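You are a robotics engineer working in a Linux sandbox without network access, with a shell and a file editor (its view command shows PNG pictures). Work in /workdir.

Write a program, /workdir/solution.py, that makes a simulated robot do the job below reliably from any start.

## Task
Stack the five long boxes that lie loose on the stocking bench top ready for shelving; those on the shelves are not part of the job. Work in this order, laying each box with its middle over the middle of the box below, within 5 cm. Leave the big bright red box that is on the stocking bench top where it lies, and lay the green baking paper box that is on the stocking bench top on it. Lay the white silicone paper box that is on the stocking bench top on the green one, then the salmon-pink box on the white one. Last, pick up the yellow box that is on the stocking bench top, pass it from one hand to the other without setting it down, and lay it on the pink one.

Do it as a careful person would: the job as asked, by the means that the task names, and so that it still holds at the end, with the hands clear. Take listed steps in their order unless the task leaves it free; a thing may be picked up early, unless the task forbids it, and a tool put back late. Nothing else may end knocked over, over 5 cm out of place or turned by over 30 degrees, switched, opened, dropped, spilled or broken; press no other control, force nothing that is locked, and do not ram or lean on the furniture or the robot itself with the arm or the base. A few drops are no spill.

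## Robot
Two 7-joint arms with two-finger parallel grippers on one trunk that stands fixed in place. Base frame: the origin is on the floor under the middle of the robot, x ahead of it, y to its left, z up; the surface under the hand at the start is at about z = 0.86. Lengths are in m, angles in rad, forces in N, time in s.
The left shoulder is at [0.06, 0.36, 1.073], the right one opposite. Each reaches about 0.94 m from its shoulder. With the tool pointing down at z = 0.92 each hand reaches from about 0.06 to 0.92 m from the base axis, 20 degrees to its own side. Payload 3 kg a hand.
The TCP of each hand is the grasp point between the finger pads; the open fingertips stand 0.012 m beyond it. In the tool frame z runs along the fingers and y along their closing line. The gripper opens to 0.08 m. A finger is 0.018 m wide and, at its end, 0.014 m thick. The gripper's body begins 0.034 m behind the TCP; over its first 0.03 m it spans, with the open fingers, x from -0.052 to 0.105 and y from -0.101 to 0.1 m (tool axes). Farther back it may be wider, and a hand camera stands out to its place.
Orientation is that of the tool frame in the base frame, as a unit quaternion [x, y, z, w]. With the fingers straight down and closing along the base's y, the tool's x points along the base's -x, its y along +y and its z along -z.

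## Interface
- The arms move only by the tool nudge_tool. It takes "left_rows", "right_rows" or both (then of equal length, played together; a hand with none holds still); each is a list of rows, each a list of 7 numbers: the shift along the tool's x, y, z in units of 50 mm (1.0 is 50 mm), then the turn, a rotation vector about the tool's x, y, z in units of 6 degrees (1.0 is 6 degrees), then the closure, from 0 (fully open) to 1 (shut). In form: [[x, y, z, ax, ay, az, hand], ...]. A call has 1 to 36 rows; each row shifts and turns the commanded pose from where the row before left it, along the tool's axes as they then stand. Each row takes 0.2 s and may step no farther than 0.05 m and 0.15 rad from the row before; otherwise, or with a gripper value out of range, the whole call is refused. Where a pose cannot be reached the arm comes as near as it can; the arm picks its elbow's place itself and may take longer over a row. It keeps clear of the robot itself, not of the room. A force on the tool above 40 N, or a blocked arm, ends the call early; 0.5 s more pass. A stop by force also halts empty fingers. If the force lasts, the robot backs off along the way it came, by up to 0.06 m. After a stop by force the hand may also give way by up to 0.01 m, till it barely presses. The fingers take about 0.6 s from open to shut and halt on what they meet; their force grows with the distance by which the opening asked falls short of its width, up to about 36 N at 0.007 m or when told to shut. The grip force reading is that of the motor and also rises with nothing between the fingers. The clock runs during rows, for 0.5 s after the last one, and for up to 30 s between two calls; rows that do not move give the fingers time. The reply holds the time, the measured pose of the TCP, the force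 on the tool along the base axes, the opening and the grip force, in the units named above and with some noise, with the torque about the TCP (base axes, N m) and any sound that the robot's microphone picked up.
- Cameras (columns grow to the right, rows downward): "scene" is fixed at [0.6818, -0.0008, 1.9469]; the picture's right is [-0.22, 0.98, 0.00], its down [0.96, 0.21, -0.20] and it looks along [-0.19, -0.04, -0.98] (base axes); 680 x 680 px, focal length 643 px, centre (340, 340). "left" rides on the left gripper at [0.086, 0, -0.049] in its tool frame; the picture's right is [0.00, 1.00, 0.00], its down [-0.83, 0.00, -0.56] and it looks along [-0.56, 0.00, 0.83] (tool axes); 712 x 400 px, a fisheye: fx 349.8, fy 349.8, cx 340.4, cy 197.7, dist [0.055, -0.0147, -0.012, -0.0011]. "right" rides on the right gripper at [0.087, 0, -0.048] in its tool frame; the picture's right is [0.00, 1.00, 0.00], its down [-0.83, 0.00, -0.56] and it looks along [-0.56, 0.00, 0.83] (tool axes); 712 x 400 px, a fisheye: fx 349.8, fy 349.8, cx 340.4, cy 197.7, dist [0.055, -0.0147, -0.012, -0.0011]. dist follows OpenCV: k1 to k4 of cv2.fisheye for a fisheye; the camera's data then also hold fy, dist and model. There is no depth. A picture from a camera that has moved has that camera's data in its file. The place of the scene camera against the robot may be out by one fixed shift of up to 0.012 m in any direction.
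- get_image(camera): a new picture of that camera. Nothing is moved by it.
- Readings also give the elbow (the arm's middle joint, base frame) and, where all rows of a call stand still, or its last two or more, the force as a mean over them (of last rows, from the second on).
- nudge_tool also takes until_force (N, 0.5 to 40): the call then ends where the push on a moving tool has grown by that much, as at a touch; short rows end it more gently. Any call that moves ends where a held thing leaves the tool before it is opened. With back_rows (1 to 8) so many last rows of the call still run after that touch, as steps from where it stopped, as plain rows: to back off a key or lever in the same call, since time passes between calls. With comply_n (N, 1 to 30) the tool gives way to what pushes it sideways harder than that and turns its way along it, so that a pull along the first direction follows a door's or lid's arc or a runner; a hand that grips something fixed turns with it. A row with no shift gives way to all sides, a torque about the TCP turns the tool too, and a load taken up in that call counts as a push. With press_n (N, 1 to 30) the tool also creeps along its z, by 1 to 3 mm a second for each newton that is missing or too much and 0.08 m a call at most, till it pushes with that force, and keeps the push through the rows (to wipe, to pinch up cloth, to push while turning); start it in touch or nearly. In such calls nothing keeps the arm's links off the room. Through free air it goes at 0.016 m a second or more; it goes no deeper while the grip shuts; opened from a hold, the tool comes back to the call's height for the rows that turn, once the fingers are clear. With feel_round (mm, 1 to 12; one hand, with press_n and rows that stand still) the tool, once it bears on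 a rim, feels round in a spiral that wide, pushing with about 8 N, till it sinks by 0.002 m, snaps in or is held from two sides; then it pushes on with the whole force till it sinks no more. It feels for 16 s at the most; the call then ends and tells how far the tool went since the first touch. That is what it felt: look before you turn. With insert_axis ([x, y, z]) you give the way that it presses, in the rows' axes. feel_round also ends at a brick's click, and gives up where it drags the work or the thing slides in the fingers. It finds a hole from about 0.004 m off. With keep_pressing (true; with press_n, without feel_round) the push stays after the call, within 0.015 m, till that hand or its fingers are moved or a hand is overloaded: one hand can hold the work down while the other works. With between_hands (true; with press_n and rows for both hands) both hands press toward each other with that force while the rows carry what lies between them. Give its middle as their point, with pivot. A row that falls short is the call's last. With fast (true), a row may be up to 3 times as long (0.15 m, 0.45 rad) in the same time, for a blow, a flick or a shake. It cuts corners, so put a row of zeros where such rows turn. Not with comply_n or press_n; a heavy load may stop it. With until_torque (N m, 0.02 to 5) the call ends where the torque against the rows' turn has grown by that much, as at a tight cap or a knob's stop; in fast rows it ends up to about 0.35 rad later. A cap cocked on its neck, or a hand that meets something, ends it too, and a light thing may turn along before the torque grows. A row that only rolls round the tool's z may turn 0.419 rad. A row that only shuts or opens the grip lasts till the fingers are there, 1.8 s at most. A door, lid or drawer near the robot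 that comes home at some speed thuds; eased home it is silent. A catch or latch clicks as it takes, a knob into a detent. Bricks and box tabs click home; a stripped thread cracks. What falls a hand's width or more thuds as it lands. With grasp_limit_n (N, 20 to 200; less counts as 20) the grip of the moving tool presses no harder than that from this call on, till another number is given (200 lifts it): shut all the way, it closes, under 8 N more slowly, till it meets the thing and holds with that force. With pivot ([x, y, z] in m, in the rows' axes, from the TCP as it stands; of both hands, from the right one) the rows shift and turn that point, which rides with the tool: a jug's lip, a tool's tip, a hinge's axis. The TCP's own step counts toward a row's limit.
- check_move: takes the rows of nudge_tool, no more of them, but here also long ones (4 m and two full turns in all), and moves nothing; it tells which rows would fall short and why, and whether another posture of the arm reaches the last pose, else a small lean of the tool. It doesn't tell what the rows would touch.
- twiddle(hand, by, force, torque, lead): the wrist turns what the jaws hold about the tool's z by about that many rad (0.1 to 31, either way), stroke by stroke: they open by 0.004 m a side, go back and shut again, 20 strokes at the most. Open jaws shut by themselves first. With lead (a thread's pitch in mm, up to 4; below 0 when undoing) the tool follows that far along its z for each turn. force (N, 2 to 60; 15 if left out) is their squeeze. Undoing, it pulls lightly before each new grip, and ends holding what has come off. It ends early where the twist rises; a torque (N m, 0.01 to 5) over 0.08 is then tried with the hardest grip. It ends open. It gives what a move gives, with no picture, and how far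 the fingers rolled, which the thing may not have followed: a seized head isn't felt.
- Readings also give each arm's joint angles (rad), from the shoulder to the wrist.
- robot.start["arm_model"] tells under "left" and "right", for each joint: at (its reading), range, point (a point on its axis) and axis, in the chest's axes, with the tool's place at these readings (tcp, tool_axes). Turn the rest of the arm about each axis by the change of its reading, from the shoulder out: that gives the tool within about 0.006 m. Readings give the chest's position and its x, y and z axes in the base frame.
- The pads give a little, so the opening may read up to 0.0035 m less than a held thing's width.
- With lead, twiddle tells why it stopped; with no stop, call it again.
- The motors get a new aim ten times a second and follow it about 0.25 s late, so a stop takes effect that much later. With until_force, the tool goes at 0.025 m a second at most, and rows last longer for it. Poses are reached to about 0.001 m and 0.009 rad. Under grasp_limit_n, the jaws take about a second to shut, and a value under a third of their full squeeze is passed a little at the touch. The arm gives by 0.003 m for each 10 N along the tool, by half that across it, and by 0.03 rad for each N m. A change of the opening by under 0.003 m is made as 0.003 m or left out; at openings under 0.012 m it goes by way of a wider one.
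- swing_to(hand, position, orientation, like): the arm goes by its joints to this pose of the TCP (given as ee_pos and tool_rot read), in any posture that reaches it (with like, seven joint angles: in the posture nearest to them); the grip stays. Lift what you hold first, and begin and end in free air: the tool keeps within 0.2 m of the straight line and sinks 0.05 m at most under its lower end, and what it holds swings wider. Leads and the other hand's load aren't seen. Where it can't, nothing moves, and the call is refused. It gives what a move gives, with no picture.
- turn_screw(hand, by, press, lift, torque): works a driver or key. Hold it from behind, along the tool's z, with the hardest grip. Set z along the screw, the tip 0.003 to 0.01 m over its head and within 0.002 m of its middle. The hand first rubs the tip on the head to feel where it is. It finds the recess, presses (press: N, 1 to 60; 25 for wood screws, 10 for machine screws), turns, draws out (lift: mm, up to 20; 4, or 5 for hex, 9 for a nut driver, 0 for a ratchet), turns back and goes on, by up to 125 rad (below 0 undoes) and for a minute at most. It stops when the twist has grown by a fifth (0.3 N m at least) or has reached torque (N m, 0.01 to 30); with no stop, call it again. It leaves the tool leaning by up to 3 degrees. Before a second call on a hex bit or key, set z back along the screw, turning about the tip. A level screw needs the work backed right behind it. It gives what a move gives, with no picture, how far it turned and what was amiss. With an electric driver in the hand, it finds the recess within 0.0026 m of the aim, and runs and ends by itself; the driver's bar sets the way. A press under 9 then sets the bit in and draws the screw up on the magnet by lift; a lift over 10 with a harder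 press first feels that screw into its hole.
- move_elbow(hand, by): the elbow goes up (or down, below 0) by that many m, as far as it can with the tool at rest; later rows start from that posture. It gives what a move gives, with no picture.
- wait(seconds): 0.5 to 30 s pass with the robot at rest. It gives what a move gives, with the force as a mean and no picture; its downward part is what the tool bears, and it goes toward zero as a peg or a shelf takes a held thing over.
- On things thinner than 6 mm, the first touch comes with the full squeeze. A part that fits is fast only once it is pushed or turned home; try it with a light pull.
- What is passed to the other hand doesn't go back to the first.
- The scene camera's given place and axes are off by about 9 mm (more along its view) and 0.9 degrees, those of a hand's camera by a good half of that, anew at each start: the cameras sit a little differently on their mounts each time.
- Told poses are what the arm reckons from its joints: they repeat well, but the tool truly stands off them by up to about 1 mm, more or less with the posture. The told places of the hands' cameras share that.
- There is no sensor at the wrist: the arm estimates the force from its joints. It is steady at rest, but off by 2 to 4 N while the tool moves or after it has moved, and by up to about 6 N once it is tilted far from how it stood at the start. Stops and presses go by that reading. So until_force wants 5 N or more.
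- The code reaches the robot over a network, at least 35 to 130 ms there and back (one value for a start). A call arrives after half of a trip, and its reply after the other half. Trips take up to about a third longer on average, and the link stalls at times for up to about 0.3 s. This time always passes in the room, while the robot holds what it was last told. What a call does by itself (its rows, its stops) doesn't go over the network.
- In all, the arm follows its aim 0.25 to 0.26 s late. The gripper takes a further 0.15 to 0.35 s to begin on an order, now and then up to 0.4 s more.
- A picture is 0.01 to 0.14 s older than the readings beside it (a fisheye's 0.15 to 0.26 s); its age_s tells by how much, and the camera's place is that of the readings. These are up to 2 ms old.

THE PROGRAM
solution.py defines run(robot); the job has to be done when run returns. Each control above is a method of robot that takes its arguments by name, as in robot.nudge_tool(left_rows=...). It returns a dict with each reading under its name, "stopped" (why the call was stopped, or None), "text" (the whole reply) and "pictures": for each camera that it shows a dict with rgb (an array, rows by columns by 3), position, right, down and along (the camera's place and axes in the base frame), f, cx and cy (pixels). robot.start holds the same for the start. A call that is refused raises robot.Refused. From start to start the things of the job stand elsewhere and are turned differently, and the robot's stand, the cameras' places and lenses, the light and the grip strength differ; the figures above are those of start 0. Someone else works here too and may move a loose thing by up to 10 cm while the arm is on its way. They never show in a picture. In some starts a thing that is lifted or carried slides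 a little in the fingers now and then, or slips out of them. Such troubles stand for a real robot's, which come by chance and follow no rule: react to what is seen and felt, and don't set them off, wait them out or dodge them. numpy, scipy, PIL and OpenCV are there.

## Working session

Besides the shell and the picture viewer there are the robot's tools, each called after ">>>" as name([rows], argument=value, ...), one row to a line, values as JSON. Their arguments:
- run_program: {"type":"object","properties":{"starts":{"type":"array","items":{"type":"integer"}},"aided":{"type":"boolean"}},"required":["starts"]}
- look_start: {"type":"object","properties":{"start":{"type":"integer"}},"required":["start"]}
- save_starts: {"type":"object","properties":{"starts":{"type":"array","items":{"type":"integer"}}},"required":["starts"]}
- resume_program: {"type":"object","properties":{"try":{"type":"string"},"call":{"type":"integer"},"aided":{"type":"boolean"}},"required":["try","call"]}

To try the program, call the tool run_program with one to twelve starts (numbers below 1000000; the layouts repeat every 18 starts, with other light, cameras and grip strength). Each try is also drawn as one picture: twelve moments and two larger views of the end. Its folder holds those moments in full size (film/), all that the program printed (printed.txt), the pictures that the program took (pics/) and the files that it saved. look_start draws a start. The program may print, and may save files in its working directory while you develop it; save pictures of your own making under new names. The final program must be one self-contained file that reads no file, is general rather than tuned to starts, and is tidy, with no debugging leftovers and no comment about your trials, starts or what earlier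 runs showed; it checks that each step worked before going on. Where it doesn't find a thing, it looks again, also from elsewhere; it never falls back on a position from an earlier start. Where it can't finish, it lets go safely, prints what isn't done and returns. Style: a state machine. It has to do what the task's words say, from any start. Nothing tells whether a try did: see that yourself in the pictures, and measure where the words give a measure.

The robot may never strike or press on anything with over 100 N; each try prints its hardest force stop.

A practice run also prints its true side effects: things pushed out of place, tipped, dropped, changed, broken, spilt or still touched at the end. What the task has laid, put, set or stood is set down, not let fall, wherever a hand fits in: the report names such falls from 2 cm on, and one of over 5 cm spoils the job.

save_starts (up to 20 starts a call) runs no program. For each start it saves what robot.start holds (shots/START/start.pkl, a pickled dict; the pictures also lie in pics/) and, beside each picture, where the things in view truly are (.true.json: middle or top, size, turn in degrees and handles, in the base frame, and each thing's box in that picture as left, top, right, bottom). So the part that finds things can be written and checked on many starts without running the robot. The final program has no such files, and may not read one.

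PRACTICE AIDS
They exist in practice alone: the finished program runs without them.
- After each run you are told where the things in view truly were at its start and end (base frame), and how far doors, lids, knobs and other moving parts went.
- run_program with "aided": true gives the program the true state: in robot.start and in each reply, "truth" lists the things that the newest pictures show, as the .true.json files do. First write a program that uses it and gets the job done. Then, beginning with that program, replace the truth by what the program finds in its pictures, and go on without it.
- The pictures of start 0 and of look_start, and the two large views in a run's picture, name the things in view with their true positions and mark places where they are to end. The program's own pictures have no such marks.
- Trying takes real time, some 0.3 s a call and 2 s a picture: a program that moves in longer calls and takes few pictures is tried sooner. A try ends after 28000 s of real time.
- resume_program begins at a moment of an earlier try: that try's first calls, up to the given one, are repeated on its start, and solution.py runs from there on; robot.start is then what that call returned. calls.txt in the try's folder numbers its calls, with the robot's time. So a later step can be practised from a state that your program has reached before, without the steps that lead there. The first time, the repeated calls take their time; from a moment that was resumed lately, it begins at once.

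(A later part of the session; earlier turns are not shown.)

```bash
cd /workdir && cat src/a_head.py src/c_body.py
```

```text
"""Stack five long boxes on the stocking bench with a two-armed robot.

The boxes are found by fitting their known shapes to the pictures. A state machine moves one
box at a time, checks each step, and plans the next one from what it sees. A box that has fallen
is found again, turned the right way up if it has rolled over, and taken anew.
"""
from contextlib import suppress
from dataclasses import dataclass, replace
from enum import Enum, auto
from itertools import product

import cv2
import numpy as np
from scipy.spatial.transform import Rotation

BENCH_Z = 0.86
ORDER = ("red", "green", "white", "pink", "yellow")
SIZES = {  # length, and side of the square end
    "red": (0.370, 0.062),
    "green": (0.360, 0.058),
    "white": (0.345, 0.050),
    "pink": (0.320, 0.055),
    "yellow": (0.315, 0.050),
}
HANDS = {"right": -1, "left": 1}  # the sign of y on the hand's own side
UP = np.array([0.0, 0.0, 1.0])
DEG = np.pi / 180


# ---------------------------------------------------------------- geometry

def turn(vector):
    return Rotation.from_rotvec(vector).as_matrix()


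def unit(vector):
    return vector / np.linalg.norm(vector)


def wrap(angle, period=2 * np.pi):
    return (angle + period / 2) % period - period / 2


def ramp(value, zero, one):
    return np.clip((value - zero) / (one - zero), 0.0, 1.0)


def grid(*ranges):
    """All combinations of the given coordinates, one to a row."""
    return np.stack(np.meshgrid(*ranges, indexing="ij"), -1).reshape(-1, len(ranges))


@dataclass(frozen=True, eq=False)
class Frame:
    """A place and three axes. `a @ b` puts b, given in a's axes, where a is given."""
    centre: np.ndarray
    axes: np.ndarray

    @property
    def yaw(self):
        return np.arctan2(self.axes[1, 0], self.axes[0, 0])

    def world(self, points):
        return self.centre + points @ self.axes.T

    def local(self, points):
        return (points - self.centre) @ self.axes

    def __matmul__(self, other):
        return replace(other, centre=self.world(other.centre), axes=self.axes @ other.axes)

    def inverse(self):
        return Frame(-self.centre @ self.axes, self.axes.T)

    def moved(self, shift):
        return replace(self, centre=self.centre + shift)

    def shifted(self, step):
        """Moved by a shift and a rotation vector, both in its own axes."""
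        return replace(self, centre=self.world(np.asarray(step[:3])), axes=self.axes @ turn(step[3:]))

    def near(self, other, distance, angle):
        return (np.linalg.norm(self.centre - other.centre) < distance
                and Rotation.from_matrix(self.axes.T @ other.axes).magnitude() < angle)


@dataclass(frozen=True, eq=False)
class Box(Frame):
    """A box's middle and its axes: along it, across it and up."""
    name: str

    @classmethod
    def flat(cls, name, xy, yaw, foot=BENCH_Z):
        return cls(np.array([xy[0], xy[1], foot + SIZES[name][1] / 2]), turn(yaw * UP), name)

    @property
    def half(self):
        length, side = SIZES[self.name]
        return np.array([length, side, side]) / 2

    @property
    def slope(self):
        return np.arccos(min(1.0, self.axes[2, 2]))

    @property
    def top(self):
        return self.centre[2] + self.half[2]

    @property
    def foot(self):
        return self.centre[2] - self.half[2]

    def reversed(self):
        return self.shifted([0, 0, 0, 0, 0, np.pi])

    def tipped(self, angle):
        """Turned towards its y axis, about its lower edge on that side."""
        edge = self.half * [0, 1, -1]
        return self.shifted([*edge, -angle, 0, 0]).shifted([*-edge, 0, 0, 0])

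    def rolled(self, quarters):
        """Where it lies after so many quarter turns that way."""
        return self.shifted([0, 2 * self.half[1] * quarters, 0, 0, 0, 0])

    def corners(self):
        return self.world(grid([-1, 1], [-1, 1], [-1, 1]) * self.half)

    def underside(self):
        return self.world(grid(np.linspace(-1, 1, 13), [-1, 0, 1], [-1]) * self.half)

    def beside(self, points):
        """How far the points lie outside the box's outline, seen from above."""
        flat = (points[..., :2] - self.centre[:2]) @ turn(self.yaw * UP)[:2, :2]
        over = np.abs(flat) - self.half[:2]
        return np.linalg.norm(np.maximum(over, 0), axis=-1) + np.minimum(over.max(-1), 0)

    def above(self, points):
        """How far the points lie over the top face."""
        along = np.clip(self.local(points)[..., 0], -self.half[0], self.half[0])
        return points[..., 2] - self.top - along * self.axes[2, 0]

    def hides(self, eye, points, margin):
        """Which of the points the box, grown by the margin, hides from the eye."""
        start = self.local(eye)
        rays = self.local(points) - start + 1e-9
        low, high = (-self.half - margin - start) / rays, (self.half + margin - start) / rays
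        enter, leave = np.minimum(low, high).max(-1), np.maximum(low, high).min(-1)
        return (enter < leave) & (enter < 1) & (leave > 0)

    def carrying(self, name):
        """Where that box belongs on this one."""
        return Box.flat(name, self.centre, self.yaw, self.top)

    def bears(self, other):
        """Whether the other box rests on this one, in any way."""
        return other.centre[2] > self.centre[2] + 0.012 and self.beside(other.underside()).min() < -0.005

    def bears_squarely(self, other):
        along, across, _ = self.local(other.centre)
        return (abs(other.foot - self.top) < 0.012 and other.slope < 4 * DEG and abs(along) < 0.03
                and abs(across) < 0.014 and abs(wrap(other.yaw - self.yaw, np.pi)) < 10 * DEG)


class Setback(Exception):
    """A step did not work out."""


# ---------------------------------------------------------------- the robot's body

FULL_OPENING = 0.08
GRIP_LIMIT = 20    # N; the cartons give way under a harder grip
UPPER_ARM, FOREARM = 0.326, 0.393
FOREARM_CRANK = 12 * DEG  # between the forearm's axis and the line from the elbow to the wrist
WRIST_OFFSET = 0.088  # from the wrist to the tool's z axis
HAND_LENGTH = 0.207  # from there to the TCP
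SWING_HEIGHT = 1.27  # of the TCP, from which the hand can swing round over the stack
HAND_CAMERA = np.array([0.086, 0.0, -0.049])
DOWN = np.diag([1.0, -1.0, -1.0])


def other_hand(hand):
    return "left" if hand == "right" else "right"


def shoulder(hand):
    return np.array([0.06, HANDS[hand] * 0.36, 1.073])


def upright_tool(position, yaw):
    return Frame(np.array(position, float), turn(yaw * UP) @ DOWN)


def parking(hand):
    """Out of the scene camera's way, with the hand's camera looking across the bench."""
    return upright_tool([0.37, HANDS[hand] * 0.58, 1.2], HANDS[hand] * 90 * DEG)


def reach_left(hand, tool):
    """How much farther the arm could stretch."""
    x, y, z = tool.local(shoulder(hand))
    return UPPER_ARM + FOREARM - np.hypot(np.hypot(x, y) - WRIST_OFFSET, z + HAND_LENGTH)


def within_reach(hand, tool, spare=0.008):
    """The pose, drawn level towards the shoulder as far as need be."""
    for _ in range(3):
        inward = unit((shoulder(hand) - tool.centre) * [1, 1, 0])
        tool = tool.moved(inward * max(0.0, spare - reach_left(hand, tool)))
    return tool


def wrist_place(hand, tool):
    return tool.world(WRIST_OFFSET * unit(tool.local(shoulder(hand)) * [1, 1, 0]) - [0, 0, HAND_LENGTH])


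def wrist_bend(hand, tool):
    """How far the hand is bent down from the forearm. Below zero, the wrist may turn inside out."""
    reach = wrist_place(hand, tool) - shoulder(hand)
    span, pointing = np.linalg.norm(reach), tool.axes[:, 2]
    inner = np.arccos(min(1.0, (FOREARM ** 2 + span ** 2 - UPPER_ARM ** 2) / (2 * FOREARM * span)))
    forearm = np.arcsin(reach[2] / span) - inner - FOREARM_CRANK
    return forearm - np.arctan2(pointing[2], pointing @ unit(reach * [1, 1, 0]))


def wrist_twist(hand, tool):
    """The tool's yaw at which the last joint is in the middle of its range, and the turn from it."""
    x, y, _ = tool.centre - shoulder(hand)
    middle = np.arctan2(y, x) + HANDS[hand] * 135 * DEG
    return middle, wrap(tool.yaw - middle)


def hand_points(hand, tool, opening):
    """Points on the undersides of the fingers, the gripper, its camera, the wrist and the forearm."""
    fingers = [[x, side * (opening / 2 + thickness), z] for x, side, (thickness, z) in
               product((-0.01, 0.01), (-1, 1), ((0, 0.012), (0.014, 0.012), (0.02, -0.012), (0.027, -0.03)))]
    body = grid([-0.03, 0.03], np.linspace(-0.102, 0.102, 9), [-0.034])
    fittings = [[x, y, z] for (x, z), y in product(((-0.052, -0.047), (0.07, -0.04), (0.105, -0.04)), (-0.016, 0.016))]
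    wrist = wrist_place(hand, tool)
    back = unit((shoulder(hand) - wrist) * [1, 1, 0])
    rise = np.clip(0.06 + 2.5 * reach_left(hand, tool), 0.06, 0.45)
    along, aside = np.hsplit(grid(np.arange(-0.05, 0.27, 0.05), [-0.08, -0.04, 0, 0.04, 0.08, 0.12]), 2)
    arm = wrist + along * back + aside * HANDS[hand] * np.cross(UP, back) + (rise * np.maximum(along, 0) - 0.075) * UP
    return np.vstack([tool.world(np.vstack([fingers, body, fittings])), arm])


def flank_points(tool):
    """Points on the sides of the gripper and the wrist, which stand out as the tool leans."""
    heights = (0.102, -0.1), (0.07, -0.2), (0.07, -0.27)
    return tool.world(np.array([[x, side * y, z] for x, side, (y, z) in product((-0.04, 0.04), (-1, 1), heights)]))


def clearance(points, boxes):
    """The least distance by which the points pass beside or over the boxes."""
    return min((np.maximum(box.beside(points), box.above(points)).min() for box in boxes), default=1.0)


def joint_frames(model, readings, hand):
    """A point on each joint's axis, and the axis, in the base frame."""
    axes, origin = np.array(readings["chest axes"]).T, np.array(readings["chest position"])
    frames = []
    for angle, rest, point, axis in zip(readings[f"{hand}_joint angles"], model["at"], model["point"], model["axis"]):
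        frames.append((origin + axes @ point, axes @ axis))
        axes = axes @ turn((angle - rest) * np.array(axis))
        origin = frames[-1][0] - axes @ point
    return frames


def pose_numbers(hand, tool):
    """Place, yaw and lean. The yaw is unwrapped so that no straight blend passes the joint's stop."""
    yaw = sum(wrist_twist(hand, tool))
    lean = Rotation.from_matrix(upright_tool(tool.centre, yaw).axes.T @ tool.axes).as_rotvec()
    return np.r_[tool.centre, yaw, lean]


def numbers_pose(numbers):
    return upright_tool(numbers[:3], numbers[3]).shifted([0, 0, 0, *numbers[4:]])


def still_rows(*closures):
    return [[0.0] * 6 + [closure] for closure in closures]


class Arms:
    """The robot's controls, by poses instead of rows."""

    def __init__(self, robot):
        self.robot = robot
        self.readings = robot.start
        self.models = robot.start["arm_model"]
        self.cameras = {name: Camera(name) for name in ("scene", *HANDS)}
        self.aims = {hand: self.tool(hand) for hand in HANDS}
        self.closure = dict.fromkeys(HANDS, 0.0)

    def tool(self, hand):
        return Frame(np.array(self.readings[f"{hand}_ee_pos"]),
                     Rotation.from_quat(self.readings[f"{hand}_tool_rot"]).as_matrix())

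    def opening(self, hand):
        return self.readings[f"{hand}_gripper_width"]

    def holds(self, hand, name):
        return (self.readings[f"{hand}_grasp_force"] > 6
                and abs(self.opening(hand) - SIZES[name][1] + 0.001) < 0.007)

    def look(self, camera):
        return self.view(camera, self.robot.get_image(camera=camera))

    def view(self, camera, reply):
        return View(self.cameras[camera], reply["pictures"][camera], self._balls(camera))

    def _balls(self, camera):
        """Balls (x, y, z, radius) that cover the parts of the robot that the camera may see."""
        balls = []

        def limb(start, end, radius):
            count = int(np.linalg.norm(end - start) / (0.6 * radius)) + 2
            balls.extend([*centre, radius] for centre in np.linspace(start, end, count))

        for hand, side in HANDS.items():
            tool, finger = self.tool(hand), self.opening(hand) / 2 + 0.008
            parts = [([0, y * finger, 0.003], [0, y * (finger + 0.01), -0.035], 0.016) for y in (-1, 1)]
            if hand != camera:
                parts += [([0, -0.08, -0.065], [0, 0.08, -0.065], 0.045),
                          ([-0.035, 0, -0.05], [0.095, 0, -0.055], 0.028),
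                          ([0, 0, -0.11], [0, 0, -0.26], 0.062),
                          ([0, 0, -0.13], [0, side * 0.06, -0.13], 0.05)]
                frames = joint_frames(self.models[hand], self.readings, hand)
                elbow, (wrist, hinge) = frames[3][0], frames[5]
                bulge = -side * 0.075 * hinge
                limb(shoulder(hand), elbow, 0.10)
                limb(elbow, (elbow + wrist) / 2, 0.09)
                limb((elbow + wrist + bulge) / 2, wrist + bulge, 0.075)
                limb(wrist + bulge, wrist, 0.07)
                limb(wrist, tool.world(np.array([0, 0, -HAND_LENGTH])), 0.07)
            for start, end, radius in parts:
                limb(*tool.world(np.array([start, end])), radius)
        return np.array(balls)

    def _command(self, control, **arguments):
        try:
            self.readings = control(**arguments)
        except self.robot.Refused as refusal:
            raise Setback(f"a move was refused: {refusal}") from refusal
        return self.readings["stopped"]

    def _nudge(self, rows_by_hand, **options):
        rows = {f"{hand}_rows": rows for hand, rows in rows_by_hand.items()}
        return self._command(self.robot.nudge_tool, **rows, grasp_limit_n=GRIP_LIMIT, **options)

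    def set_opening(self, hand, opening):
        self.closure[hand] = 1 - opening / FULL_OPENING
        for _ in range(3):
            self._nudge({hand: still_rows(self.closure[hand], self.closure[hand])})
            if abs(self.opening(hand) - opening) < 0.004 or (not opening and self.readings[f"{hand}_grasp_force"] > 10):
                break

    def swap_grips(self, giver, taker):
        """Shut one hand, and open the other as soon as that is done: a carton is crushed by both grips."""
        self.closure.update({giver: 0.0, taker: 1.0})
        self._nudge({giver: still_rows(1.0, 0.0), taker: still_rows(1.0, 1.0)})

    def follow(self, hand, poses, step=0.045, **options):
        """Move through the poses, starting and ending gently. Returns why it stopped, or None."""
        pose = self.aims[hand]
        numbers = np.array([pose_numbers(hand, each) for each in (pose, *poses)])
        legs = np.diff(numbers, axis=0)
        turning = np.abs(legs[:, 3]) + np.linalg.norm(legs[:, 4:], axis=1)
        spans = np.maximum(np.linalg.norm(legs[:, :3], axis=1) / step, turning / (3 * step)) + 1e-6
        marks = np.r_[0, np.cumsum(spans)]
        count = int(marks[-1]) + 3
        paces = np.minimum(np.minimum(np.arange(1, count + 1), np.arange(count, 0, -1)), 3)
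        rows = []
        for mark in np.cumsum(paces) / paces.sum() * marks[-1]:
            after = numbers_pose(np.array([np.interp(mark, marks, column) for column in numbers.T]))
            change = pose.inverse() @ after
            rotation = Rotation.from_matrix(change.axes).as_rotvec()
            rows.append([*map(float, np.r_[change.centre / 0.05, rotation / (6 * DEG)]), self.closure[hand]])
            pose = after
        rows += still_rows(self.closure[hand])
        for first in range(0, len(rows), 36):
            stopped = self._nudge({hand: rows[first:first + 36]}, **options)
            if stopped:
                break
        on_aim = not stopped and self.tool(hand).near(pose, 0.004, 2 * DEG)
        self.aims[hand] = pose if on_aim else self.tool(hand)
        return stopped

    def move(self, hand, poses, step=0.045):
        """Move through the poses in free air."""
        stopped = self.follow(hand, poses, step)
        if not stopped and not self.tool(hand).near(poses[-1], 0.005, 2 * DEG):
            stopped = self.follow(hand, poses[-1:], step)
        if stopped or not self.tool(hand).near(poses[-1], 0.012, 4 * DEG):
            raise Setback(f"the {hand} hand did not get there: {stopped or 'it fell short'}")

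    def is_inside_out(self, hand):
        """Whether the wrist is bent backwards up to its stop. Rows do not bring it back from there."""
        return self.readings[f"{hand}_joint angles"][5] < self.models[hand]["range"][5][0] + 0.1

    def unfold(self, hand):
        """Raise the arm as a whole into free air, and swing it by its joints to its parking place."""
        pivot, home = shoulder(hand), parking(hand)
        tool = self.tool(hand).moved(-pivot)
        low, high = np.arcsin(np.array([tool.centre[2], SWING_HEIGHT - pivot[2]]) / np.linalg.norm(tool.centre))
        axis = unit(np.cross(tool.centre, UP))
        self.move(hand, [Frame(pivot, turn(rise * axis)) @ tool for rise in np.linspace(0, max(0, high - low), 8)], 0.03)
        stopped = self._command(self.robot.swing_to, hand=hand, position=home.centre.tolist(),
                                orientation=Rotation.from_matrix(home.axes).as_quat().tolist(),
                                like=list(self.robot.start[f"{hand}_joint angles"]))
        self.aims[hand] = self.tool(hand)
        if stopped:
            raise Setback(f"the {hand} arm did not swing home: {stopped}")

    def ease_to(self, hand, pose):
        """Move slowly to the pose, stopping at a touch. Returns whether the hand got there."""
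        for step in (0.005, 0.002):
            if not self.follow(hand, [pose], step, until_force=9):
                break
        return self.tool(hand).near(pose, 0.005, 3 * DEG)

    def touch_down(self, hand, pose, leeway=0.02):
        """Sink till the hand or its load bears on something. Returns whether that was near the pose."""
        for _ in range(3):
            touched = self.follow(hand, [pose.moved(-0.022 * UP)], 0.003, until_force=6)
            height = self.tool(hand).centre[2] - pose.centre[2]
            if not touched or height < 0.005:
                break
        return bool(touched) and height < leeway
```

```bash
cd /workdir && cat src/d_plan.py
```

```text
# ---------------------------------------------------------------- planning

PASS_TILT = 14 * DEG    # both wrists lean outward, so that the fingers can be close together
PASS_DEPTH = 0.018
GIVER_OFFSET = 0.047    # from the middle of the box; much more, and it tips in the fingers
TAKER_OFFSET = 0.041
PASS_FOOT = BENCH_Z + 0.07
CARRY_FOOT = BENCH_Z + 0.045
CLUTTER_TOP = BENCH_Z + 0.10
LAY_HEIGHT = 0.04       # of a box over its goal, as it comes in from the side
SIGHT_HEIGHT = 0.15     # of the TCP over its place on a box, for a look at that box
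ROLL_LEAN = 34 * DEG    # of a box on its edge; any more, and the gripper's body meets the bench
AWKWARD = 4.5           # the cost from which a grip is better avoided


@dataclass(frozen=True)
class Grip:
    """How a hand takes a box from above, with its fingers on the long sides."""
    way: int            # whether the hand's camera lies along the box's axis (1) or against it (-1)
    offset: float       # of the fingers from the box's middle, towards the camera
    depth: float        # of the TCP under the box's top
    opening: float      # of the fingers before they shut
    tilt: float = 0.0   # of the wrist towards the camera
    lean: float = 0.0   # of the wrist across the box; the pads then hold by their edges, so only near the middle

    def tool(self, box):
        axes = turn([self.lean, 0, 0]) @ np.diag([self.way, -self.way, -1]) @ turn([0, -self.tilt, 0])
        return box @ Frame(np.array([self.way * self.offset, 0, box.half[2] - self.depth]), axes)

    def shut(self):
        return replace(self, lean=0.0)

    @property
    def cost(self):
        return (30 * abs(self.offset) + 100 * (0.023 - self.depth) + 60 * (FULL_OPENING - self.opening)
                + 5 * abs(self.tilt) + 14 * abs(self.lean))


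@dataclass(frozen=True)
class Press:
    """How a hand sets its fingertips on a box's top, one behind the other, to draw it over the bench."""
    way: int            # on which side of the box the hand's camera lies
    offset: float       # of the fingers from the box's middle
    tilt: float         # of the wrist towards the camera
    opening: float = FULL_OPENING

    def tool(self, box):
        axes = turn(self.way * 90 * DEG * UP) @ DOWN @ turn([0, -self.tilt, 0])
        fingertip = np.array([0.009, 0, 0.012])
        return box @ Frame(np.array([self.offset, 0, box.half[2]]) - axes @ fingertip, axes)

    @property
    def cost(self):
        return 20 * abs(self.offset) + 2 * self.tilt


def grips(name, giving=False):
    """The ways to take a box, the most secure first."""
    openings = (FULL_OPENING, SIZES[name][1] + 0.012)
    if giving:
        ways = product((1, -1), [GIVER_OFFSET], [PASS_DEPTH], openings, [PASS_TILT])
    else:
        offsets, depths = (0, -0.02, 0.02, -0.03, 0.03, -0.038, 0.038), (0.023, 0.019, 0.015)
        ways = [*product((1, -1), offsets, depths, openings),
                *product((1, -1), offsets, [0.018], openings, (-8 * DEG, 8 * DEG)),
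                *product((1, -1), offsets[:3], depths, openings, [0], np.array([-5, 5, -11, 11]) * DEG)]
    return sorted((Grip(*way) for way in ways), key=lambda grip: grip.cost)


def taker_grip(giver_grip):
    return Grip(-giver_grip.way, TAKER_OFFSET, PASS_DEPTH, FULL_OPENING, PASS_TILT)


@dataclass
class Errand:
    """One box to be taken somewhere."""
    name: str
    hand: str
    grip: object  # a Grip, or a Press
    goal: Box
    cost: float
    stacking: bool = False
    rolling: bool = False
    meeting: Box = None  # where it is passed to the other hand, if it is


def cheapest(errands):
    return min((errand for errand in errands if errand.cost < np.inf), key=lambda errand: errand.cost, default=None)


def stack_of(boxes):
    """The boxes that lie as they should, from the bottom up."""
    stack = [boxes["red"]]
    for name in ORDER[1:]:
        if name not in boxes or not stack[-1].bears_squarely(boxes[name]):
            break
        stack.append(boxes[name])
    return stack


def stages(boxes, name):
    """How the other boxes lie now, and after each one is stacked, till it is this box's turn."""
    future, stack = dict(boxes), stack_of(boxes)
    layouts = [apart_from(future, name)]
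    for index in range(len(stack), ORDER.index(name)):
        future[ORDER[index]] = future[ORDER[index - 1]].carrying(ORDER[index])
        layouts.append(apart_from(future, name))
    return layouts


def without(boxes, *names):
    return {name: box for name, box in boxes.items() if name not in names}


def apart_from(boxes, *names):
    return list(without(boxes, *names).values())


def overhead(hand, tool, boxes, back=0.0):
    """An upright pose well above the tool's and clear of the boxes, for a look from close by."""
    pose = upright_tool(tool.centre + SIGHT_HEIGHT * UP, tool.yaw).shifted([back, 0, 0, 0, 0, 0])
    while clearance(hand_points(hand, within_reach(hand, pose), FULL_OPENING), boxes) < 0.025:
        pose = pose.moved(0.02 * UP)
    return within_reach(hand, pose)


def roll_stroke(tool, box):
    """The way of the loosened fingers, as they push a box that stands on its edge over and leave it."""
    return [tool.moved(ahead * box.axes[:, 1] + rise * UP) for ahead, rise in ((0.024, 0.007), (0.05, 0.03))]


def swept_parts(hand, tool, held):
    """Points of the hand, and of the box in it if there is one.

    The long end of a box that is held off its middle may droop, unless the hand's camera is
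    tilted down onto the short end.
    """
    parts = [hand_points(hand, tool, FULL_OPENING)]
    if held:
        points = held.underside()
        may_tip = abs(held.centre[0]) > 0.025 and abs(held.axes[2, 0]) < 0.2
        droop = 0.12 * may_tip * np.maximum(0.0, points[:, :1] * np.sign(held.centre[0]))
        parts.append(tool.world(points) - droop * UP)
    return parts


class Planner:
    """Chooses the next errand, and the ways that the hands go."""

    def __init__(self, bench):
        self.bench = bench
        self.failed = []   # poses of the tool that did not work out
        self.taker = None  # the hand to which the last box has been passed

    def hands_for(self, box):
        """A box that has been passed stays with its taker."""
        return [self.taker] if self.taker and box.name == ORDER[-1] else list(HANDS)

    def pose_cost(self, hand, tool, opening, obstacles, gap_needed=0.005):
        spare = min(reach_left(hand, tool), reach_left(hand, tool.moved(0.03 * UP)))
        if spare < 0.008 or abs(wrist_twist(hand, tool)[1]) > 140 * DEG:
            return np.inf
        points = hand_points(hand, tool, opening)
        gap = min(clearance(points, obstacles), self.bench.off_carton(points) + 0.003) - gap_needed
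        if gap < 0:
            return np.inf
        low = points[points[:, 2] < CLUTTER_TOP]
        return (2 * ramp(gap, 0.012, 0) + ramp(spare, 0.035, 0.008) + 0.15 * self.bench.cluttered(low).sum()
                + 0.3 * abs(wrap(tool.yaw - HANDS[hand] * 90 * DEG)) + 12 * max(0.0, 8 * DEG - wrist_bend(hand, tool))
                + 2 * sum(tool.near(failed, 0.012, 4 * DEG) for failed in self.failed))

    def grip_cost(self, hand, grip, box, obstacles):
        return grip.cost + self.pose_cost(hand, grip.tool(box), grip.opening, obstacles)

    def take_cost(self, box, obstacles, hands=None, limit=np.inf):
        """The cost of the best grip on the box; infinite if there is none under the limit."""
        best = limit
        for grip, hand in product(grips(box.name), hands or self.hands_for(box)):
            if grip.cost >= best:
                break
            best = min(best, self.grip_cost(hand, grip, box, obstacles))
        return best if best < limit and not any(box.bears(other) for other in obstacles) else np.inf

    def best_end(self, hand, grip, start, goal, obstacles):
        """Which way round the hand lays the box at the goal, and at what cost."""
        yaw = pose_numbers(hand, grip.tool(start))[3]
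        options = []
        for end in (goal, goal.reversed()):
            tool = grip.shut().tool(end)
            swing = abs(pose_numbers(hand, tool)[3] - yaw)
            options.append((self.pose_cost(hand, tool, grip.opening, obstacles) + 0.4 * swing, end))
        return min(options, key=lambda option: option[0])

    def carry(self, box, goal, obstacles, hands):
        """The best errand that takes the box to the goal in one hand, or None."""
        best, best_cost = None, np.inf
        for hand in hands:
            if min(reach_left(hand, upright_tool(end.centre, 0)) for end in (box, goal)) < -0.08:
                continue
            for grip in grips(box.name):
                if grip.cost >= best_cost:
                    break
                cost = self.grip_cost(hand, grip, box, obstacles)
                if cost < best_cost:
                    end_cost, end = self.best_end(hand, grip, box, goal, obstacles)
                    if cost + end_cost < best_cost:
                        best_cost = cost + end_cost
                        best = Errand(box.name, hand, grip, end, best_cost)
        return best

    def meeting_place(self, box, goal, obstacles):
        """A place low over the bare bench where both hands can hold the box, lying along y."""
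        grip = Grip(1, GIVER_OFFSET, PASS_DEPTH, FULL_OPENING, PASS_TILT)
        options = []
        for xy in grid(np.arange(0.38, 0.68, 0.03), np.arange(-0.2, 0.36, 0.04)):
            place = Box.flat(box.name, xy, 90 * DEG, PASS_FOOT)
            cost = (np.linalg.norm(xy - box.centre[:2]) + np.linalg.norm(xy - goal.centre[:2]) + abs(xy[1])
                    + 2 * ramp(self.bench.inland(place.centre), 0.12, 0.02)
                    + ramp(self.bench.room(place.underside()).min(), 0.03, 0)
                    + 2 * ramp(min(other.beside(place.underside()).min() for other in obstacles), 0.10, 0))
            options.append((cost, place))
        for _, place in sorted(options, key=lambda option: option[0]):
            right = taker_grip(grip).tool(place)
            tools = (("left", grip.tool(place)), ("right", right), ("right", right.moved([0, -0.08, 0.1])))
            if clearance(place.underside(), obstacles) > 0.03 and all(
                    self.pose_cost(hand, tool, FULL_OPENING, obstacles, 0.025) < np.inf for hand, tool in tools):
                return place
        return None

    def hand_over(self, box, goal, obstacles):
        """The best errand that takes the box to the goal through both hands, or None."""
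        place = self.meeting_place(box, goal, obstacles)
        errands = []
        for hand, grip in product(HANDS, grips(box.name, giving=True) if place else ()):
            meeting = place if grip.way == HANDS[hand] else place.reversed()
            cost = self.grip_cost(hand, grip, box, obstacles)
            swing = pose_numbers(hand, grip.tool(box))[3] - pose_numbers(hand, grip.tool(meeting))[3]
            end_cost, end = self.best_end(other_hand(hand), taker_grip(grip), meeting, goal, obstacles)
            errands.append(Errand(box.name, hand, grip, end, cost + 0.4 * abs(swing) + end_cost, meeting=meeting))
        return cheapest(errands)

    def stacking(self, box, goal, obstacles):
        """The best errand that lays the box on the stack, or None."""
        if box.name == ORDER[-1] and not self.taker:
            errand = self.hand_over(box, goal, obstacles)
        else:
            errand = self.carry(box, goal, obstacles, self.hands_for(box))
        return errand and replace(errand, stacking=True)

    def free_spots(self, box, obstacles, stack):
        """Places on the bare bench for the box, clear of the stack at its full height; the best first."""
        tower = Box.flat("red", stack.centre, stack.yaw, BENCH_Z + 0.25)
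        places = grid(np.arange(0.36, 0.88, 0.02), np.arange(-0.7, 0.5, 0.02), [BENCH_Z])
        spots = []
        for yaw in np.arange(0, 180, 15) * DEG:
            shape = Box.flat(box.name, (0, 0), yaw)
            feet = places[:, None] + shape.underside() * [1, 1, 0]
            jaws = places[:, None] + grid([-0.03, 0.03], np.linspace(-0.1, 0.1, 5), [0]) @ shape.axes.T
            room = self.bench.room(feet).min(1)
            gap = np.min([other.beside(feet).min(1) for other in obstacles], axis=0)
            head_room = tower.beside(jaws).min(1)
            costs = (np.linalg.norm(places[:, :2] - box.centre[:2], axis=1)
                     + 0.5 * np.linalg.norm(places[:, :2] - stack.centre[:2], axis=1)
                     + 0.15 * abs(wrap(yaw - box.yaw, np.pi)) + 0.1 * abs(wrap(yaw - stack.yaw, np.pi))
                     + 0.15 * (ramp(room, 0.05, 0.015) + ramp(gap, 0.08, 0.035) + ramp(head_room, 0.05, 0.015)
                               + ramp(self.bench.inland(places), 0.12, 0.04)))
            good = (room > 0.015) & (gap > 0.035) & (head_room > 0.015)
            spots += [(cost, place, yaw) for cost, place in zip(costs[good], places[good])]
        spots.sort(key=lambda spot: spot[0])
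        return (Box.flat(box.name, place, yaw) for _, place, yaw in spots)

    def set_aside(self, box, boxes, keep_clear=()):
        """An errand that lays the box where it is in no one's way and can be stacked from, or None."""
        obstacles = apart_from(boxes, box.name)
        pile = [boxes["red"]]
        for name in ORDER[1:ORDER.index(box.name) + 1]:
            pile.append(pile[-1].carrying(name))
        goal = pile.pop()
        movers = [hand for hand in self.hands_for(box) if self.take_cost(box, obstacles, [hand]) < np.inf]
        pickers = [hand for hand in self.hands_for(box) if self.take_cost(goal, pile, [hand]) < np.inf]
        if box.name == ORDER[-1] and not self.taker:
            pickers = [other_hand(hand) for hand in pickers]
        for spot in self.free_spots(box, [*obstacles, *keep_clear], boxes["red"]) if movers and pickers else ():
            costs = self.take_cost(spot, obstacles, movers, 1.0), self.take_cost(spot, obstacles + pile, pickers, 1.0)
            if max(costs) < 1:
                errand = self.carry(box, spot, obstacles, movers)
                if errand:
                    return errand
        return None

    def can_roll(self, hand, grip, place, obstacles):
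        """Whether the hand has room to roll the box from this place, without the arm folding up."""
        leaning = grip.tool(place.tipped(ROLL_LEAN))
        for tool in (*roll_stroke(leaning, place), leaning, grip.tool(place)):
            points = np.vstack([hand_points(hand, tool, FULL_OPENING), flank_points(tool)])
            if (reach_left(hand, tool) > 0.44 or self.bench.cluttered(points[points[:, 2] < CLUTTER_TOP]).any()
                    or self.bench.off_carton(points) < 0.02 or clearance(points, obstacles) < 0.01
                    or self.pose_cost(hand, tool, FULL_OPENING, obstacles, 0.01) > 2):
                return False
        return True

    def turn_over(self, box, boxes):
        """An errand that rolls the box by a quarter turn towards its y axis, on the bare bench; or None."""
        obstacles = apart_from(boxes, box.name)
        takes = []
        for hand, way in product(self.hands_for(box), (1, -1)):
            shallow = (grip for grip in grips(box.name) if grip.way == way and grip.depth < 0.02 and not grip.tilt)
            takes.append(cheapest(Errand(box.name, hand, grip, box, self.grip_cost(hand, grip, box, obstacles))
                                  for grip in shallow))
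        takes = sorted(filter(None, takes), key=lambda take: take.cost)
        for spot in self.free_spots(box, obstacles, boxes["red"]) if takes else ():
            for place in (spot.rolled(-1), spot.reversed().rolled(-1)):
                if self.bench.room(place.underside()).min() > 0.005 and clearance(place.underside(), obstacles) > 0.012:
                    for take in takes:
                        if (self.can_roll(take.hand, take.grip.shut(), place, obstacles)
                                and self.take_cost(spot, obstacles, limit=3.0) < np.inf):
                            return replace(take, goal=place, rolling=True)
        return None

    def make_room(self, box, boxes):
        """An errand that moves a loose box aside so that this one can be turned over, or None."""
        for other in apart_from(boxes, *ORDER[:ORDER.index(box.name) + 1]):
            roll = self.turn_over(box, without(boxes, other.name))
            errand = roll and self.set_aside(other, boxes, [roll.goal.rolled(quarters) for quarters in range(4)])
            if errand and self.turn_over(box, {**boxes, other.name: errand.goal}):
                return errand
        return None

    def pull_clear(self, box, boxes):
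        """An errand that draws a box which lies too close to another to where it can be taken, or None."""
        obstacles = apart_from(boxes, box.name)
        if box.foot > BENCH_Z + 0.008 or box.slope > 3 * DEG or any(box.bears(other) for other in obstacles):
            return None
        presses = [Press(*way) for way in product((1, -1), (0, -0.05, 0.05), np.array([0, 15, 21, 28, 36]) * DEG)]
        starts = [(self.grip_cost(hand, press, box, obstacles), hand, press)
                  for hand, press in product(self.hands_for(box), presses)]
        starts = sorted((start for start in starts if start[0] < np.inf), key=lambda start: start[0])[:8]

        def gaps(place):
            return np.array([other.beside(place.underside()).min() for other in obstacles])

        errands, least_gaps = [], np.minimum(gaps(box) - 0.002, 0.01)
        least_room = min(self.bench.room(box.underside()).min() - 0.001, 0.008)
        farthest = 0.04 if self.bench.may_lie_on_paper(box) else 0.2  # a sheet under it would be dragged along
        for heading in np.arange(0, 360, 30) * DEG:
            movers = starts
            for distance in np.arange(0.02, farthest + 0.01, 0.02):
                goal = box.shifted([distance * np.cos(heading), distance * np.sin(heading), 0, 0, 0, 0])
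                movers = [(cost, hand, press) for cost, hand, press in movers
                          if self.pose_cost(hand, press.tool(goal), press.opening, obstacles) < np.inf]
                if (not movers or (gaps(goal) < least_gaps).any() or self.bench.inland(goal.centre) < 0.045
                        or self.bench.room(goal.underside()).min() < least_room):
                    break
                cost, hand, press = movers[0]
                errands.append(Errand(box.name, hand, press, goal,
                                      cost + 15 * distance + self.take_cost(goal, obstacles, limit=3.0)))
        return cheapest(errands)

    def free_up(self, box, boxes):
        """An errand after which the box is easier to take, or None."""
        if self.take_cost(box, apart_from(boxes, box.name)) < AWKWARD + 1:
            return self.set_aside(box, boxes) or self.pull_clear(box, boxes)
        return self.pull_clear(box, boxes) or self.set_aside(box, boxes)

    def next_errand(self, boxes):
        """The next box onto the stack; or first, whatever has to be moved for that. None if stuck."""
        stack = stack_of(boxes)
        box = boxes[ORDER[len(stack)]]
        obstacles = apart_from(boxes, box.name)
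        loose = [other for other in obstacles if other not in stack]
        on_top = [other for other in loose if any(below.bears(other) for below in (box, *stack))]
        if on_top:
            return self.set_aside(max(on_top, key=lambda other: other.top), boxes)
        for other in loose:
            costs = [self.take_cost(other, layout) for layout in stages(boxes, other.name)]
            if costs[-1] >= max(AWKWARD, costs[0] + 1) and costs[0] <= min(costs):
                errand = self.free_up(other, boxes)
                if errand:
                    return errand
        errand = self.take_cost(box, obstacles) > AWKWARD + 1 and self.pull_clear(box, boxes)
        errand = errand or self.stacking(box, stack[-1].carrying(box.name), obstacles) or self.free_up(box, boxes)
        if errand:
            return errand
        for other in loose + stack[1:][-1:]:
            freeing = self.free_up(box, without(boxes, other.name))
            errand = freeing and (self.set_aside(other, boxes, [freeing.goal]) or self.pull_clear(other, boxes))
            if errand:
                return errand
        if self.taker:
            self.taker = None
            return self.next_errand(boxes)
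        return None

    def side_view(self, box, side, obstacles):
        """A hand and its pose for a clear look at the box's top and at one long side; None if there is none."""
        face = box.world(grid([-0.6, 0, 0.6], [side], [-0.5]) * box.half)
        stands = []
        for hand, swing, rise in product(HANDS, (0, -30 * DEG, 30 * DEG), (0, 0.04)):
            tool = upright_tool(box.centre + rise * UP, box.yaw + side * 90 * DEG + swing)
            pose = overhead(hand, tool, [box, *obstacles], 0.06)
            eye = pose.world(HAND_CAMERA)
            along, aside, up = box.local(eye)
            if (abs(along) < 0.09 and 0.4 < side * aside / up < 1 and abs(wrist_twist(hand, pose)[1]) < 140 * DEG
                    and self.bench.off_carton(hand_points(hand, pose, FULL_OPENING)) > 0.015
                    and not any(other.hides(eye, face, 0.004).any() for other in obstacles)):
                stands.append((abs(swing) + 5 * up - reach_left(hand, pose), hand, pose))
        return min(stands, key=lambda stand: stand[0])[1:] if stands else None

    def risk(self, hand, tool, obstacles, held):
        """The cost of a metre's travel here: by the carton, or where a held box had better not fall."""
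        parts = swept_parts(hand, tool, held)
        cost = sum(80 * ramp(self.bench.off_carton(part), 0.035, -0.035) ** 2 for part in parts)
        if held:
            gap = min((box.beside(parts[1]).min() for box in obstacles), default=1.0)
            cost += ramp(gap, 0.06, 0.0) + 10 * ramp(self.bench.inland(tool.world(held.centre)), 0.06, 0.0)
        return cost

    def route(self, hand, start, goal, obstacles, held=None):
        """Poses from start to goal: straight as seen from above, or bent where that is safer."""
        ends = np.array([pose_numbers(hand, start), pose_numbers(hand, goal)])
        length = np.linalg.norm(ends[1, :2] - ends[0, :2]) + 0.2 * abs(ends[1, 3] - ends[0, 3])
        marks = np.linspace(0, length, int(length / 0.012) + 2)
        best, best_cost = None, np.inf
        for bend in (0.0, 0.06, -0.06, 0.12, 0.18):
            if abs(bend) >= best_cost:
                break
            numbers = np.linspace(*ends, len(marks))
            numbers[:, 0] -= np.sign(bend) * np.minimum(abs(bend), np.minimum(marks, length - marks))
            strides = np.maximum(np.linalg.norm(np.gradient(numbers[:, :2], axis=0), axis=1), marks[1])
            poses = self.lifted(hand, numbers, marks, obstacles, held)
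            cost = abs(bend) + strides @ [self.risk(hand, pose, obstacles, held) for pose in poses]
            if cost < best_cost:
                best, best_cost = poses, cost
        return best + [goal]

    def lifted(self, hand, numbers, marks, obstacles, held):
        """The poses along a way, as high as it takes. A held box goes no higher than that."""
        if held is not None:
            numbers[:, 2] = BENCH_Z
        gap = 0.03 if held is not None else 0.04
        for _ in range(2):
            needed = []
            for pose in (within_reach(hand, numbers_pose(row)) for row in numbers):
                points = np.vstack(swept_parts(hand, pose, held))
                lifts = [0.0, CARRY_FOOT - points[:, 2].min(), *(CLUTTER_TOP - points[self.bench.cluttered(points), 2])]
                for box in obstacles:
                    lifts.extend(LAY_HEIGHT - box.above(points[box.beside(points) < gap]))
                needed.append(pose.centre[2] + max(lifts))
            numbers[:, 2] = np.max(needed - 3 * np.abs(marks[:, None] - marks), axis=1)
        return [within_reach(hand, numbers_pose(row)) for row in numbers]

    def side_step(self, hand, held, start, goal, obstacles):
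        """A pose beside the stack, in which the scene camera sees both the stack and the held box.

        Should the box slip out there, it had best fall where it can be taken again.
        """
        options = []
        for side in (-0.16, -0.145, -0.13, 0.13, 0.145, 0.16):
            place = goal.shifted([0, side, 0, 0, 0, 0]).moved(LAY_HEIGHT * UP)
            tool = place @ held.inverse()
            fallen = Box.flat(place.name, place.centre, place.yaw)
            cost = (np.linalg.norm(place.centre[:2] - start.centre[:2]) - 2 * abs(side)
                    + 0.5 * (goal.local(start.centre)[1] * side < -0.008)
                    + 2 * ramp(self.bench.inland(place.centre), 0.07, 0.01)
                    + 0.3 * ramp(min(box.beside(place.underside()).min() for box in obstacles), 0.02, 0)
                    + 0.08 * min(self.take_cost(fallen, obstacles, limit=5.0), 7.0)
                    + 0.6 * self.bench.cluttered(place.underside()).any()
                    + 3 * ramp(self.bench.off_carton(np.vstack(swept_parts(hand, tool, held))), 0.05, 0.01)
                    + 5 * max(0.0, 0.02 - reach_left(hand, tool)))
            options.append((cost, within_reach(hand, tool, 0.015)))
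        return min(options, key=lambda option: option[0])[1]
```

```bash
cd /workdir && sed -n 1,300p src/e_job.py
```

```text
# ---------------------------------------------------------------- the job

MAX_SETBACKS = 30
MAX_RIGHTINGS = 12
MAX_STEPS = 500
CARRY_STEP = 0.035   # m in a row, with a box in the hand
PULL_FORCE = 8       # N on a box's top, to draw it over the bench
NEAREST_SIGHT = 0.021  # a hand's camera makes nothing of a face that is closer than this
LOOKOUTS = {"right": ((0.50, -0.50), (0.70, -0.55), (0.50, -0.80), (0.60, -0.20)),
            "left": ((0.50, 0.50), (0.68, 0.50), (0.50, 0.75), (0.60, 0.20))}


class State(Enum):
    SURVEY = auto()   # look over the whole bench
    PLAN = auto()     # choose the next errand
    SIGHT = auto()    # look at the box from close by
    INSPECT = auto()  # if it has fallen, see whether it is still the right way up
    PULL = auto()     # draw it clear of its neighbour
    GRASP = auto()    # take it and lift it
    PASS = auto()     # pass it to the other hand
    AIM = auto()      # bring it beside the stack and look at both
    LAY = auto()      # set it down and let go
    ROLL = auto()     # or set it on its edge and push it over, to bring its lid back on top
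    VERIFY = auto()   # see that it lies as it should
    RECOVER = auto()  # get the hands free after a setback
    DONE = auto()
    GIVE_UP = auto()


class Job:
    """The state machine. Each state's method does its step, checks it and names the next state."""

    def __init__(self, robot):
        self.arms = Arms(robot)
        self.first_views = [self.arms.view(hand, robot.start) for hand in HANDS]
        self.planner = None
        self.boxes = {}         # where the boxes lie, but for a held one
        self.first_places = {}  # where they lay at first
        self.untouched = set()  # the names of those that still lie there
        self.outlines = []      # all that the cameras have seen of them there
        self.errand = None
        self.hand = None        # the hand at work
        self.held = None        # the box in that hand, in the tool's axes
        self.dropped = None     # the name of a box that was last known to be in a hand
        self.fallen = set()     # the names of those that have fallen, and may have rolled over
        self.doubted = None     # a box's place that the last look before a grasp did not bear out
        self.survey_due = True
        self.setbacks = 0
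        self.rightings = 0

    def run(self):
        steps = {State.SURVEY: self.survey, State.PLAN: self.plan, State.SIGHT: self.sight,
                 State.INSPECT: self.inspect, State.PULL: self.pull, State.GRASP: self.grasp,
                 State.PASS: self.pass_over, State.AIM: self.aim, State.LAY: self.lay, State.ROLL: self.roll,
                 State.VERIFY: self.verify, State.RECOVER: self.recover}
        state = State.SURVEY
        for _ in range(MAX_STEPS):
            try:
                state = steps[state]()
            except Setback as setback:
                print(f"Setback in {state.name.lower()}: {setback}")
                self.setbacks += 1
                state = State.RECOVER if self.setbacks < MAX_SETBACKS else State.GIVE_UP
            if state in (State.DONE, State.GIVE_UP):
                break
        if state is State.DONE:
            print("The five boxes are stacked.")
        else:
            self.give_up()

    # ---- moving

    def travel(self, hand, goal):
        """Take a hand, and the box in it if there is one, to a pose by a clear way."""
        held = self.held if hand == self.hand else None
        start = self.arms.aims[hand]
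        if self.planner:
            poses = self.planner.route(hand, start, goal, self.boxes.values(), held)
        else:
            poses = [start.moved(max(0.0, goal.centre[2] - 0.1 - start.centre[2]) * UP), goal]
        self.arms.move(hand, poses, CARRY_STEP if held else 0.045)
        if held:
            self.check_hold()

    def park(self, *hands):
        for hand in hands:
            if not self.arms.tool(hand).near(parking(hand), 0.02, 5 * DEG):
                self.travel(hand, parking(hand))

    def descend(self, tool, height):
        """Bring the hand at work over the pose, and then straight down to that height above it."""
        hand = self.hand
        if abs(self.arms.opening(hand) - self.errand.grip.opening) > 0.004:
            self.arms.set_opening(hand, self.errand.grip.opening)
        rise = self.arms.aims[hand].centre[2] - tool.centre[2]
        self.arms.move(hand, [within_reach(hand, tool.moved(lift * UP), 0.003) for lift in (rise, height)], 0.03)

    def withdraw(self, hand, opening=FULL_OPENING, outward=0.0):
        """Open the fingers and lift them clear of the box between them."""
        self.arms.set_opening(hand, opening)
        tool = self.arms.aims[hand]
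        self.arms.move(hand, [within_reach(hand, tool.moved(0.05 * UP + outward * tool.axes[:, 0]), 0.003)], 0.02)

    def let_go(self, box):
        self.boxes[box.name] = box
        self.held = self.dropped = None
        self.withdraw(self.hand, FULL_OPENING if self.errand.stacking else self.errand.grip.opening)

    def check_hold(self):
        if not self.arms.holds(self.hand, self.held.name):
            raise Setback(f"the {self.held.name} box is no longer in the fingers")

    def held_box(self):
        return self.arms.tool(self.hand) @ self.held

    # ---- finding the boxes

    def in_the_way(self, name):
        """The boxes that may hide this one."""
        held = [self.held_box()] if self.held and self.held.name != name else []
        return apart_from(self.boxes, name) + held

    def is_covered(self, box):
        return any(box.bears(other) and abs(wrap(box.yaw - other.yaw, np.pi)) < 20 * DEG
                   for other in self.boxes.values())

    def settled(self, found):
        """The fit, made again lying flat unless something props the box up."""
        box, others = found.box, self.in_the_way(found.box.name)
        floors = [BENCH_Z] + [other.top for other in others if other.beside(box.centre) < 0.005]
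        floor = min(floors, key=lambda level: abs(level - box.foot))
        sunken = box.corners()[:, 2].min() < BENCH_Z - 0.012
        gaps = [other.beside(box.underside()).min() for other in others]
        gaps.append(self.planner.bench.room(box.underside()).min() if self.planner else 0.0)
        if not sunken and min(gaps) < 0.01 and (abs(floor - box.foot) > 0.016 or box.slope > 3 * DEG):
            return found
        views = [outline.view for outline in found.outlines]
        return fit(Box.flat(box.name, box.centre, box.yaw, floor), views, LYING, others)

    def find_again(self, view, box, radius=0.13):
        """The fit of a box at or near its known place and at the same height, or None."""
        others = self.in_the_way(box.name)
        aslant = box.slope > 3 * DEG
        found = fit(box, [view], ANYHOW if aslant else LYING, others)
        if aslant:
            return self.settled(found) if found.sides > 30 and found.support > 0.7 else None
        if found.sides > 30 and found.support > 0.88:
            return found
        found, merit = find(view, box, radius, 45 * DEG, LYING, others)
        return found if merit > 0.15 and found.support > 0.65 else None

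    def find_anywhere(self, view, name):
        guess = Box.flat(name, (0.6, -0.08), 0.0)
        found, merit = find(view, guess, 0.7, 90 * DEG, LEVEL, self.in_the_way(name))
        return self.settled(found) if merit > 0.2 else None

    def find_close_up(self, view, box):
        """The fit of a box under the hand's camera; aslant or at another height only if that is clear."""
        best = self.find_again(view, box)
        needed = best.support + 0.15 if best else 0.65
        for rise in (0.0, 0.03, 0.06, -0.03):
            if needed < 1 and box.foot + rise > BENCH_Z - 0.01:
                guess = Box.flat(box.name, box.centre, box.yaw, box.foot + rise)
                free, merit = find(view, guess, 0.13, 45 * DEG, ANYHOW, self.in_the_way(box.name))
                free = merit > 0.15 and self.settled(free)
                if free and free.support > needed:
                    best, needed = free, free.support
        return best

    def looked_twice(self, box):
        """Whether the box was doubted at this place before, and has been sighted there again since."""
        before, self.doubted = self.doubted, box
        return before is not None and before.name == box.name and before.near(box, 0.006, 1.5 * DEG)

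    def notice_moves(self, view, skip=None):
        """Follow the boxes that the view shows to have been moved. Returns their names."""
        moved = []
        for name, box in list(self.boxes.items()):
            if name == skip or self.is_covered(box):
                continue
            found = self.find_again(view, box)
            if (found and not found.box.near(box, 0.015, 3 * DEG) and found.ends >= 4 and found.support > 0.8
                    and (view.colour_share(found.box, self.in_the_way(name)) or 0) > 0.6
                    and self.relocate(view, found.box)):
                moved.append(name)
        return moved

    def relocate(self, view, box, alone=False):
        """Note a box's new place, if it can rest there. Returns whether it can.

        The boxes under it have gone with it, unless the view shows the lowest to have stayed.
        """
        before = self.boxes[box.name]
        beneath = sorted((other for other in self.boxes.values() if other.bears(before) and self.is_covered(other)),
                         key=lambda other: other.foot)
        if beneath:
            carried = [box @ before.inverse() @ other for other in beneath]
            around = [other for other in self.in_the_way(box.name) if other not in beneath] + [box]
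            stayed, gone = (fit(pile[0], [view], LYING, around + pile[1:]).support for pile in (beneath, carried))
            if not alone and stayed < gone + 0.1:
                self.boxes.update((other.name, other) for other in carried)
            elif beneath[-1].beside(box.centre) > 0.005:
                return False
        self.boxes[box.name] = box
        self.untouched.discard(box.name)
        return True

    def stack_has_moved(self, scene):
        """Follow the box that the held one is to lie on. Returns whether it has been moved."""
        below = self.boxes[ORDER[ORDER.index(self.held.name) - 1]]
        if below.name in self.notice_moves(scene):
            return True
        share = scene.colour_share(below, self.in_the_way(below.name))
        if share is not None and share < 0.1 and not self.find_again(scene, below, 0.01):
            raise Setback(f"the {below.name} box is no longer on top of the stack")
        return False

    def recount_stack(self, view, pile):
        """Find the top of what was stacked, and keep the boxes under it. Returns whether it was found."""
        for height in reversed(range(len(pile))):
            guess = pile[height]
            found, merit = find(view, guess, 0.15, 90 * DEG, LYING)
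            if merit < 0.15:
                continue
            in_place = found.box.near(guess, 0.015, 3 * DEG) or found.box.reversed().near(guess, 0.015, 3 * DEG)
            on_bench = Box.flat(guess.name, guess.centre, guess.yaw)
            if in_place or not height or merit > find(view, on_bench, 0.3, 90 * DEG, LYING)[1]:
                self.boxes = {box.name: box for box in pile[:height + 1]}
                loose = guess.name == self.dropped or not height
                if (in_place and not loose) or self.relocate(view, found.box, alone=loose):
                    return True
        return False

    def calibrate(self, views, radius):
        """Fit the cameras' errors and the boxes' first places to each other, with these views added."""
        count = len(self.outlines)
        for view in views:
            seen = dict(self.boxes)
            for _ in range(2):
                fits = []
                for name in sorted(self.untouched):
                    found, merit = find(view, seen[name], radius, 4 * DEG, LEVEL, apart_from(seen, name))
                    if merit > 0.15 and found.support > 0.6 and found.box.near(self.boxes[name], 1.5 * radius, 4 * DEG):
                        seen[name] = found.box
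                        fits.append(found)
            self.outlines += [found.outlines[0] for found in fits]
        if len(self.outlines) > count:
            self.first_places, _ = adjust(self.first_places, self.outlines, 2 * LYING, list(self.arms.cameras.values()))
            self.boxes.update((name, self.first_places[name]) for name in self.untouched)

    def side_of_bottom(self, box):
        """From which side (1 or -1) the box's bottom is to be seen, there or on top; None if from neither."""
        others = self.in_the_way(box.name)
        for side in (1, -1):
            stand = self.planner.side_view(box, side, others)
            if stand:
                hand, pose = stand
                self.park(other_hand(hand))
                self.travel(hand, pose)
                view = self.arms.look(hand)
                if max(bottom_print(view, box, face, others) for face in (side, 0)) > 0.1:
                    return side
        return None

    # ---- seeing a held box

    def between_fingers(self, box, shift_back=0.0):
        """The box put square and midway between the fingers of the hand at work, in that tool's axes."""
        held = self.arms.tool(self.hand).inverse() @ box.shifted([-shift_back, 0, 0, 0, 0, 0])
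        across = np.array([0.0, np.sign(held.axes[1, 1]), 0.0])
        along = unit(held.axes[:, 0] * [1, 0, 1])
        axes = np.column_stack([along, across, np.cross(along, across)])
        return replace(held, centre=held.centre * [1, 0, 1], axes=axes)

    def sense_sag(self):
        """See from the hand at work how far the box has sunk and tipped in its fingers."""
        view, guess = self.arms.look(self.hand), self.held_box()
        found = fit_held(guess, self.arms.tool(self.hand).centre, view)
        distance = found.box.local(view.frame()[0])[2] - guess.half[2]
        if distance > NEAREST_SIGHT and found.support > 0.75 and found.sides >= 12:
            self.held = self.between_fingers(found.box, guess.local(found.box.centre)[0])

    def sense_shift(self, scene):
        """See in the scene how far the box has slid along between the fingers."""
        box = self.held_box()
        others = self.in_the_way(box.name)
        (match, score), = search(scene, box, 0.13, 0.0, others)
        along, across, _ = box.local(match.centre)
        if score > 0.1 and abs(across) < 0.02:
            found = fit(box.shifted([along, 0, 0, 0, 0, 0]), [scene], LYING * [1, 0.2, 0, 0, 0, 0.2], others)
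            if found.ends >= 4 and found.support > 0.6:
                self.held = self.between_fingers(found.box)

    def watch_hold(self):
        """See from the free hand how the box sits in the other. Returns whether it was seen."""
        self.check_hold()
        view = self.arms.look(other_hand(self.hand))
        found = fit(self.held_box(), [view], HELD, reaches=(0.02, 0.01, 0.005, 0.003))
```

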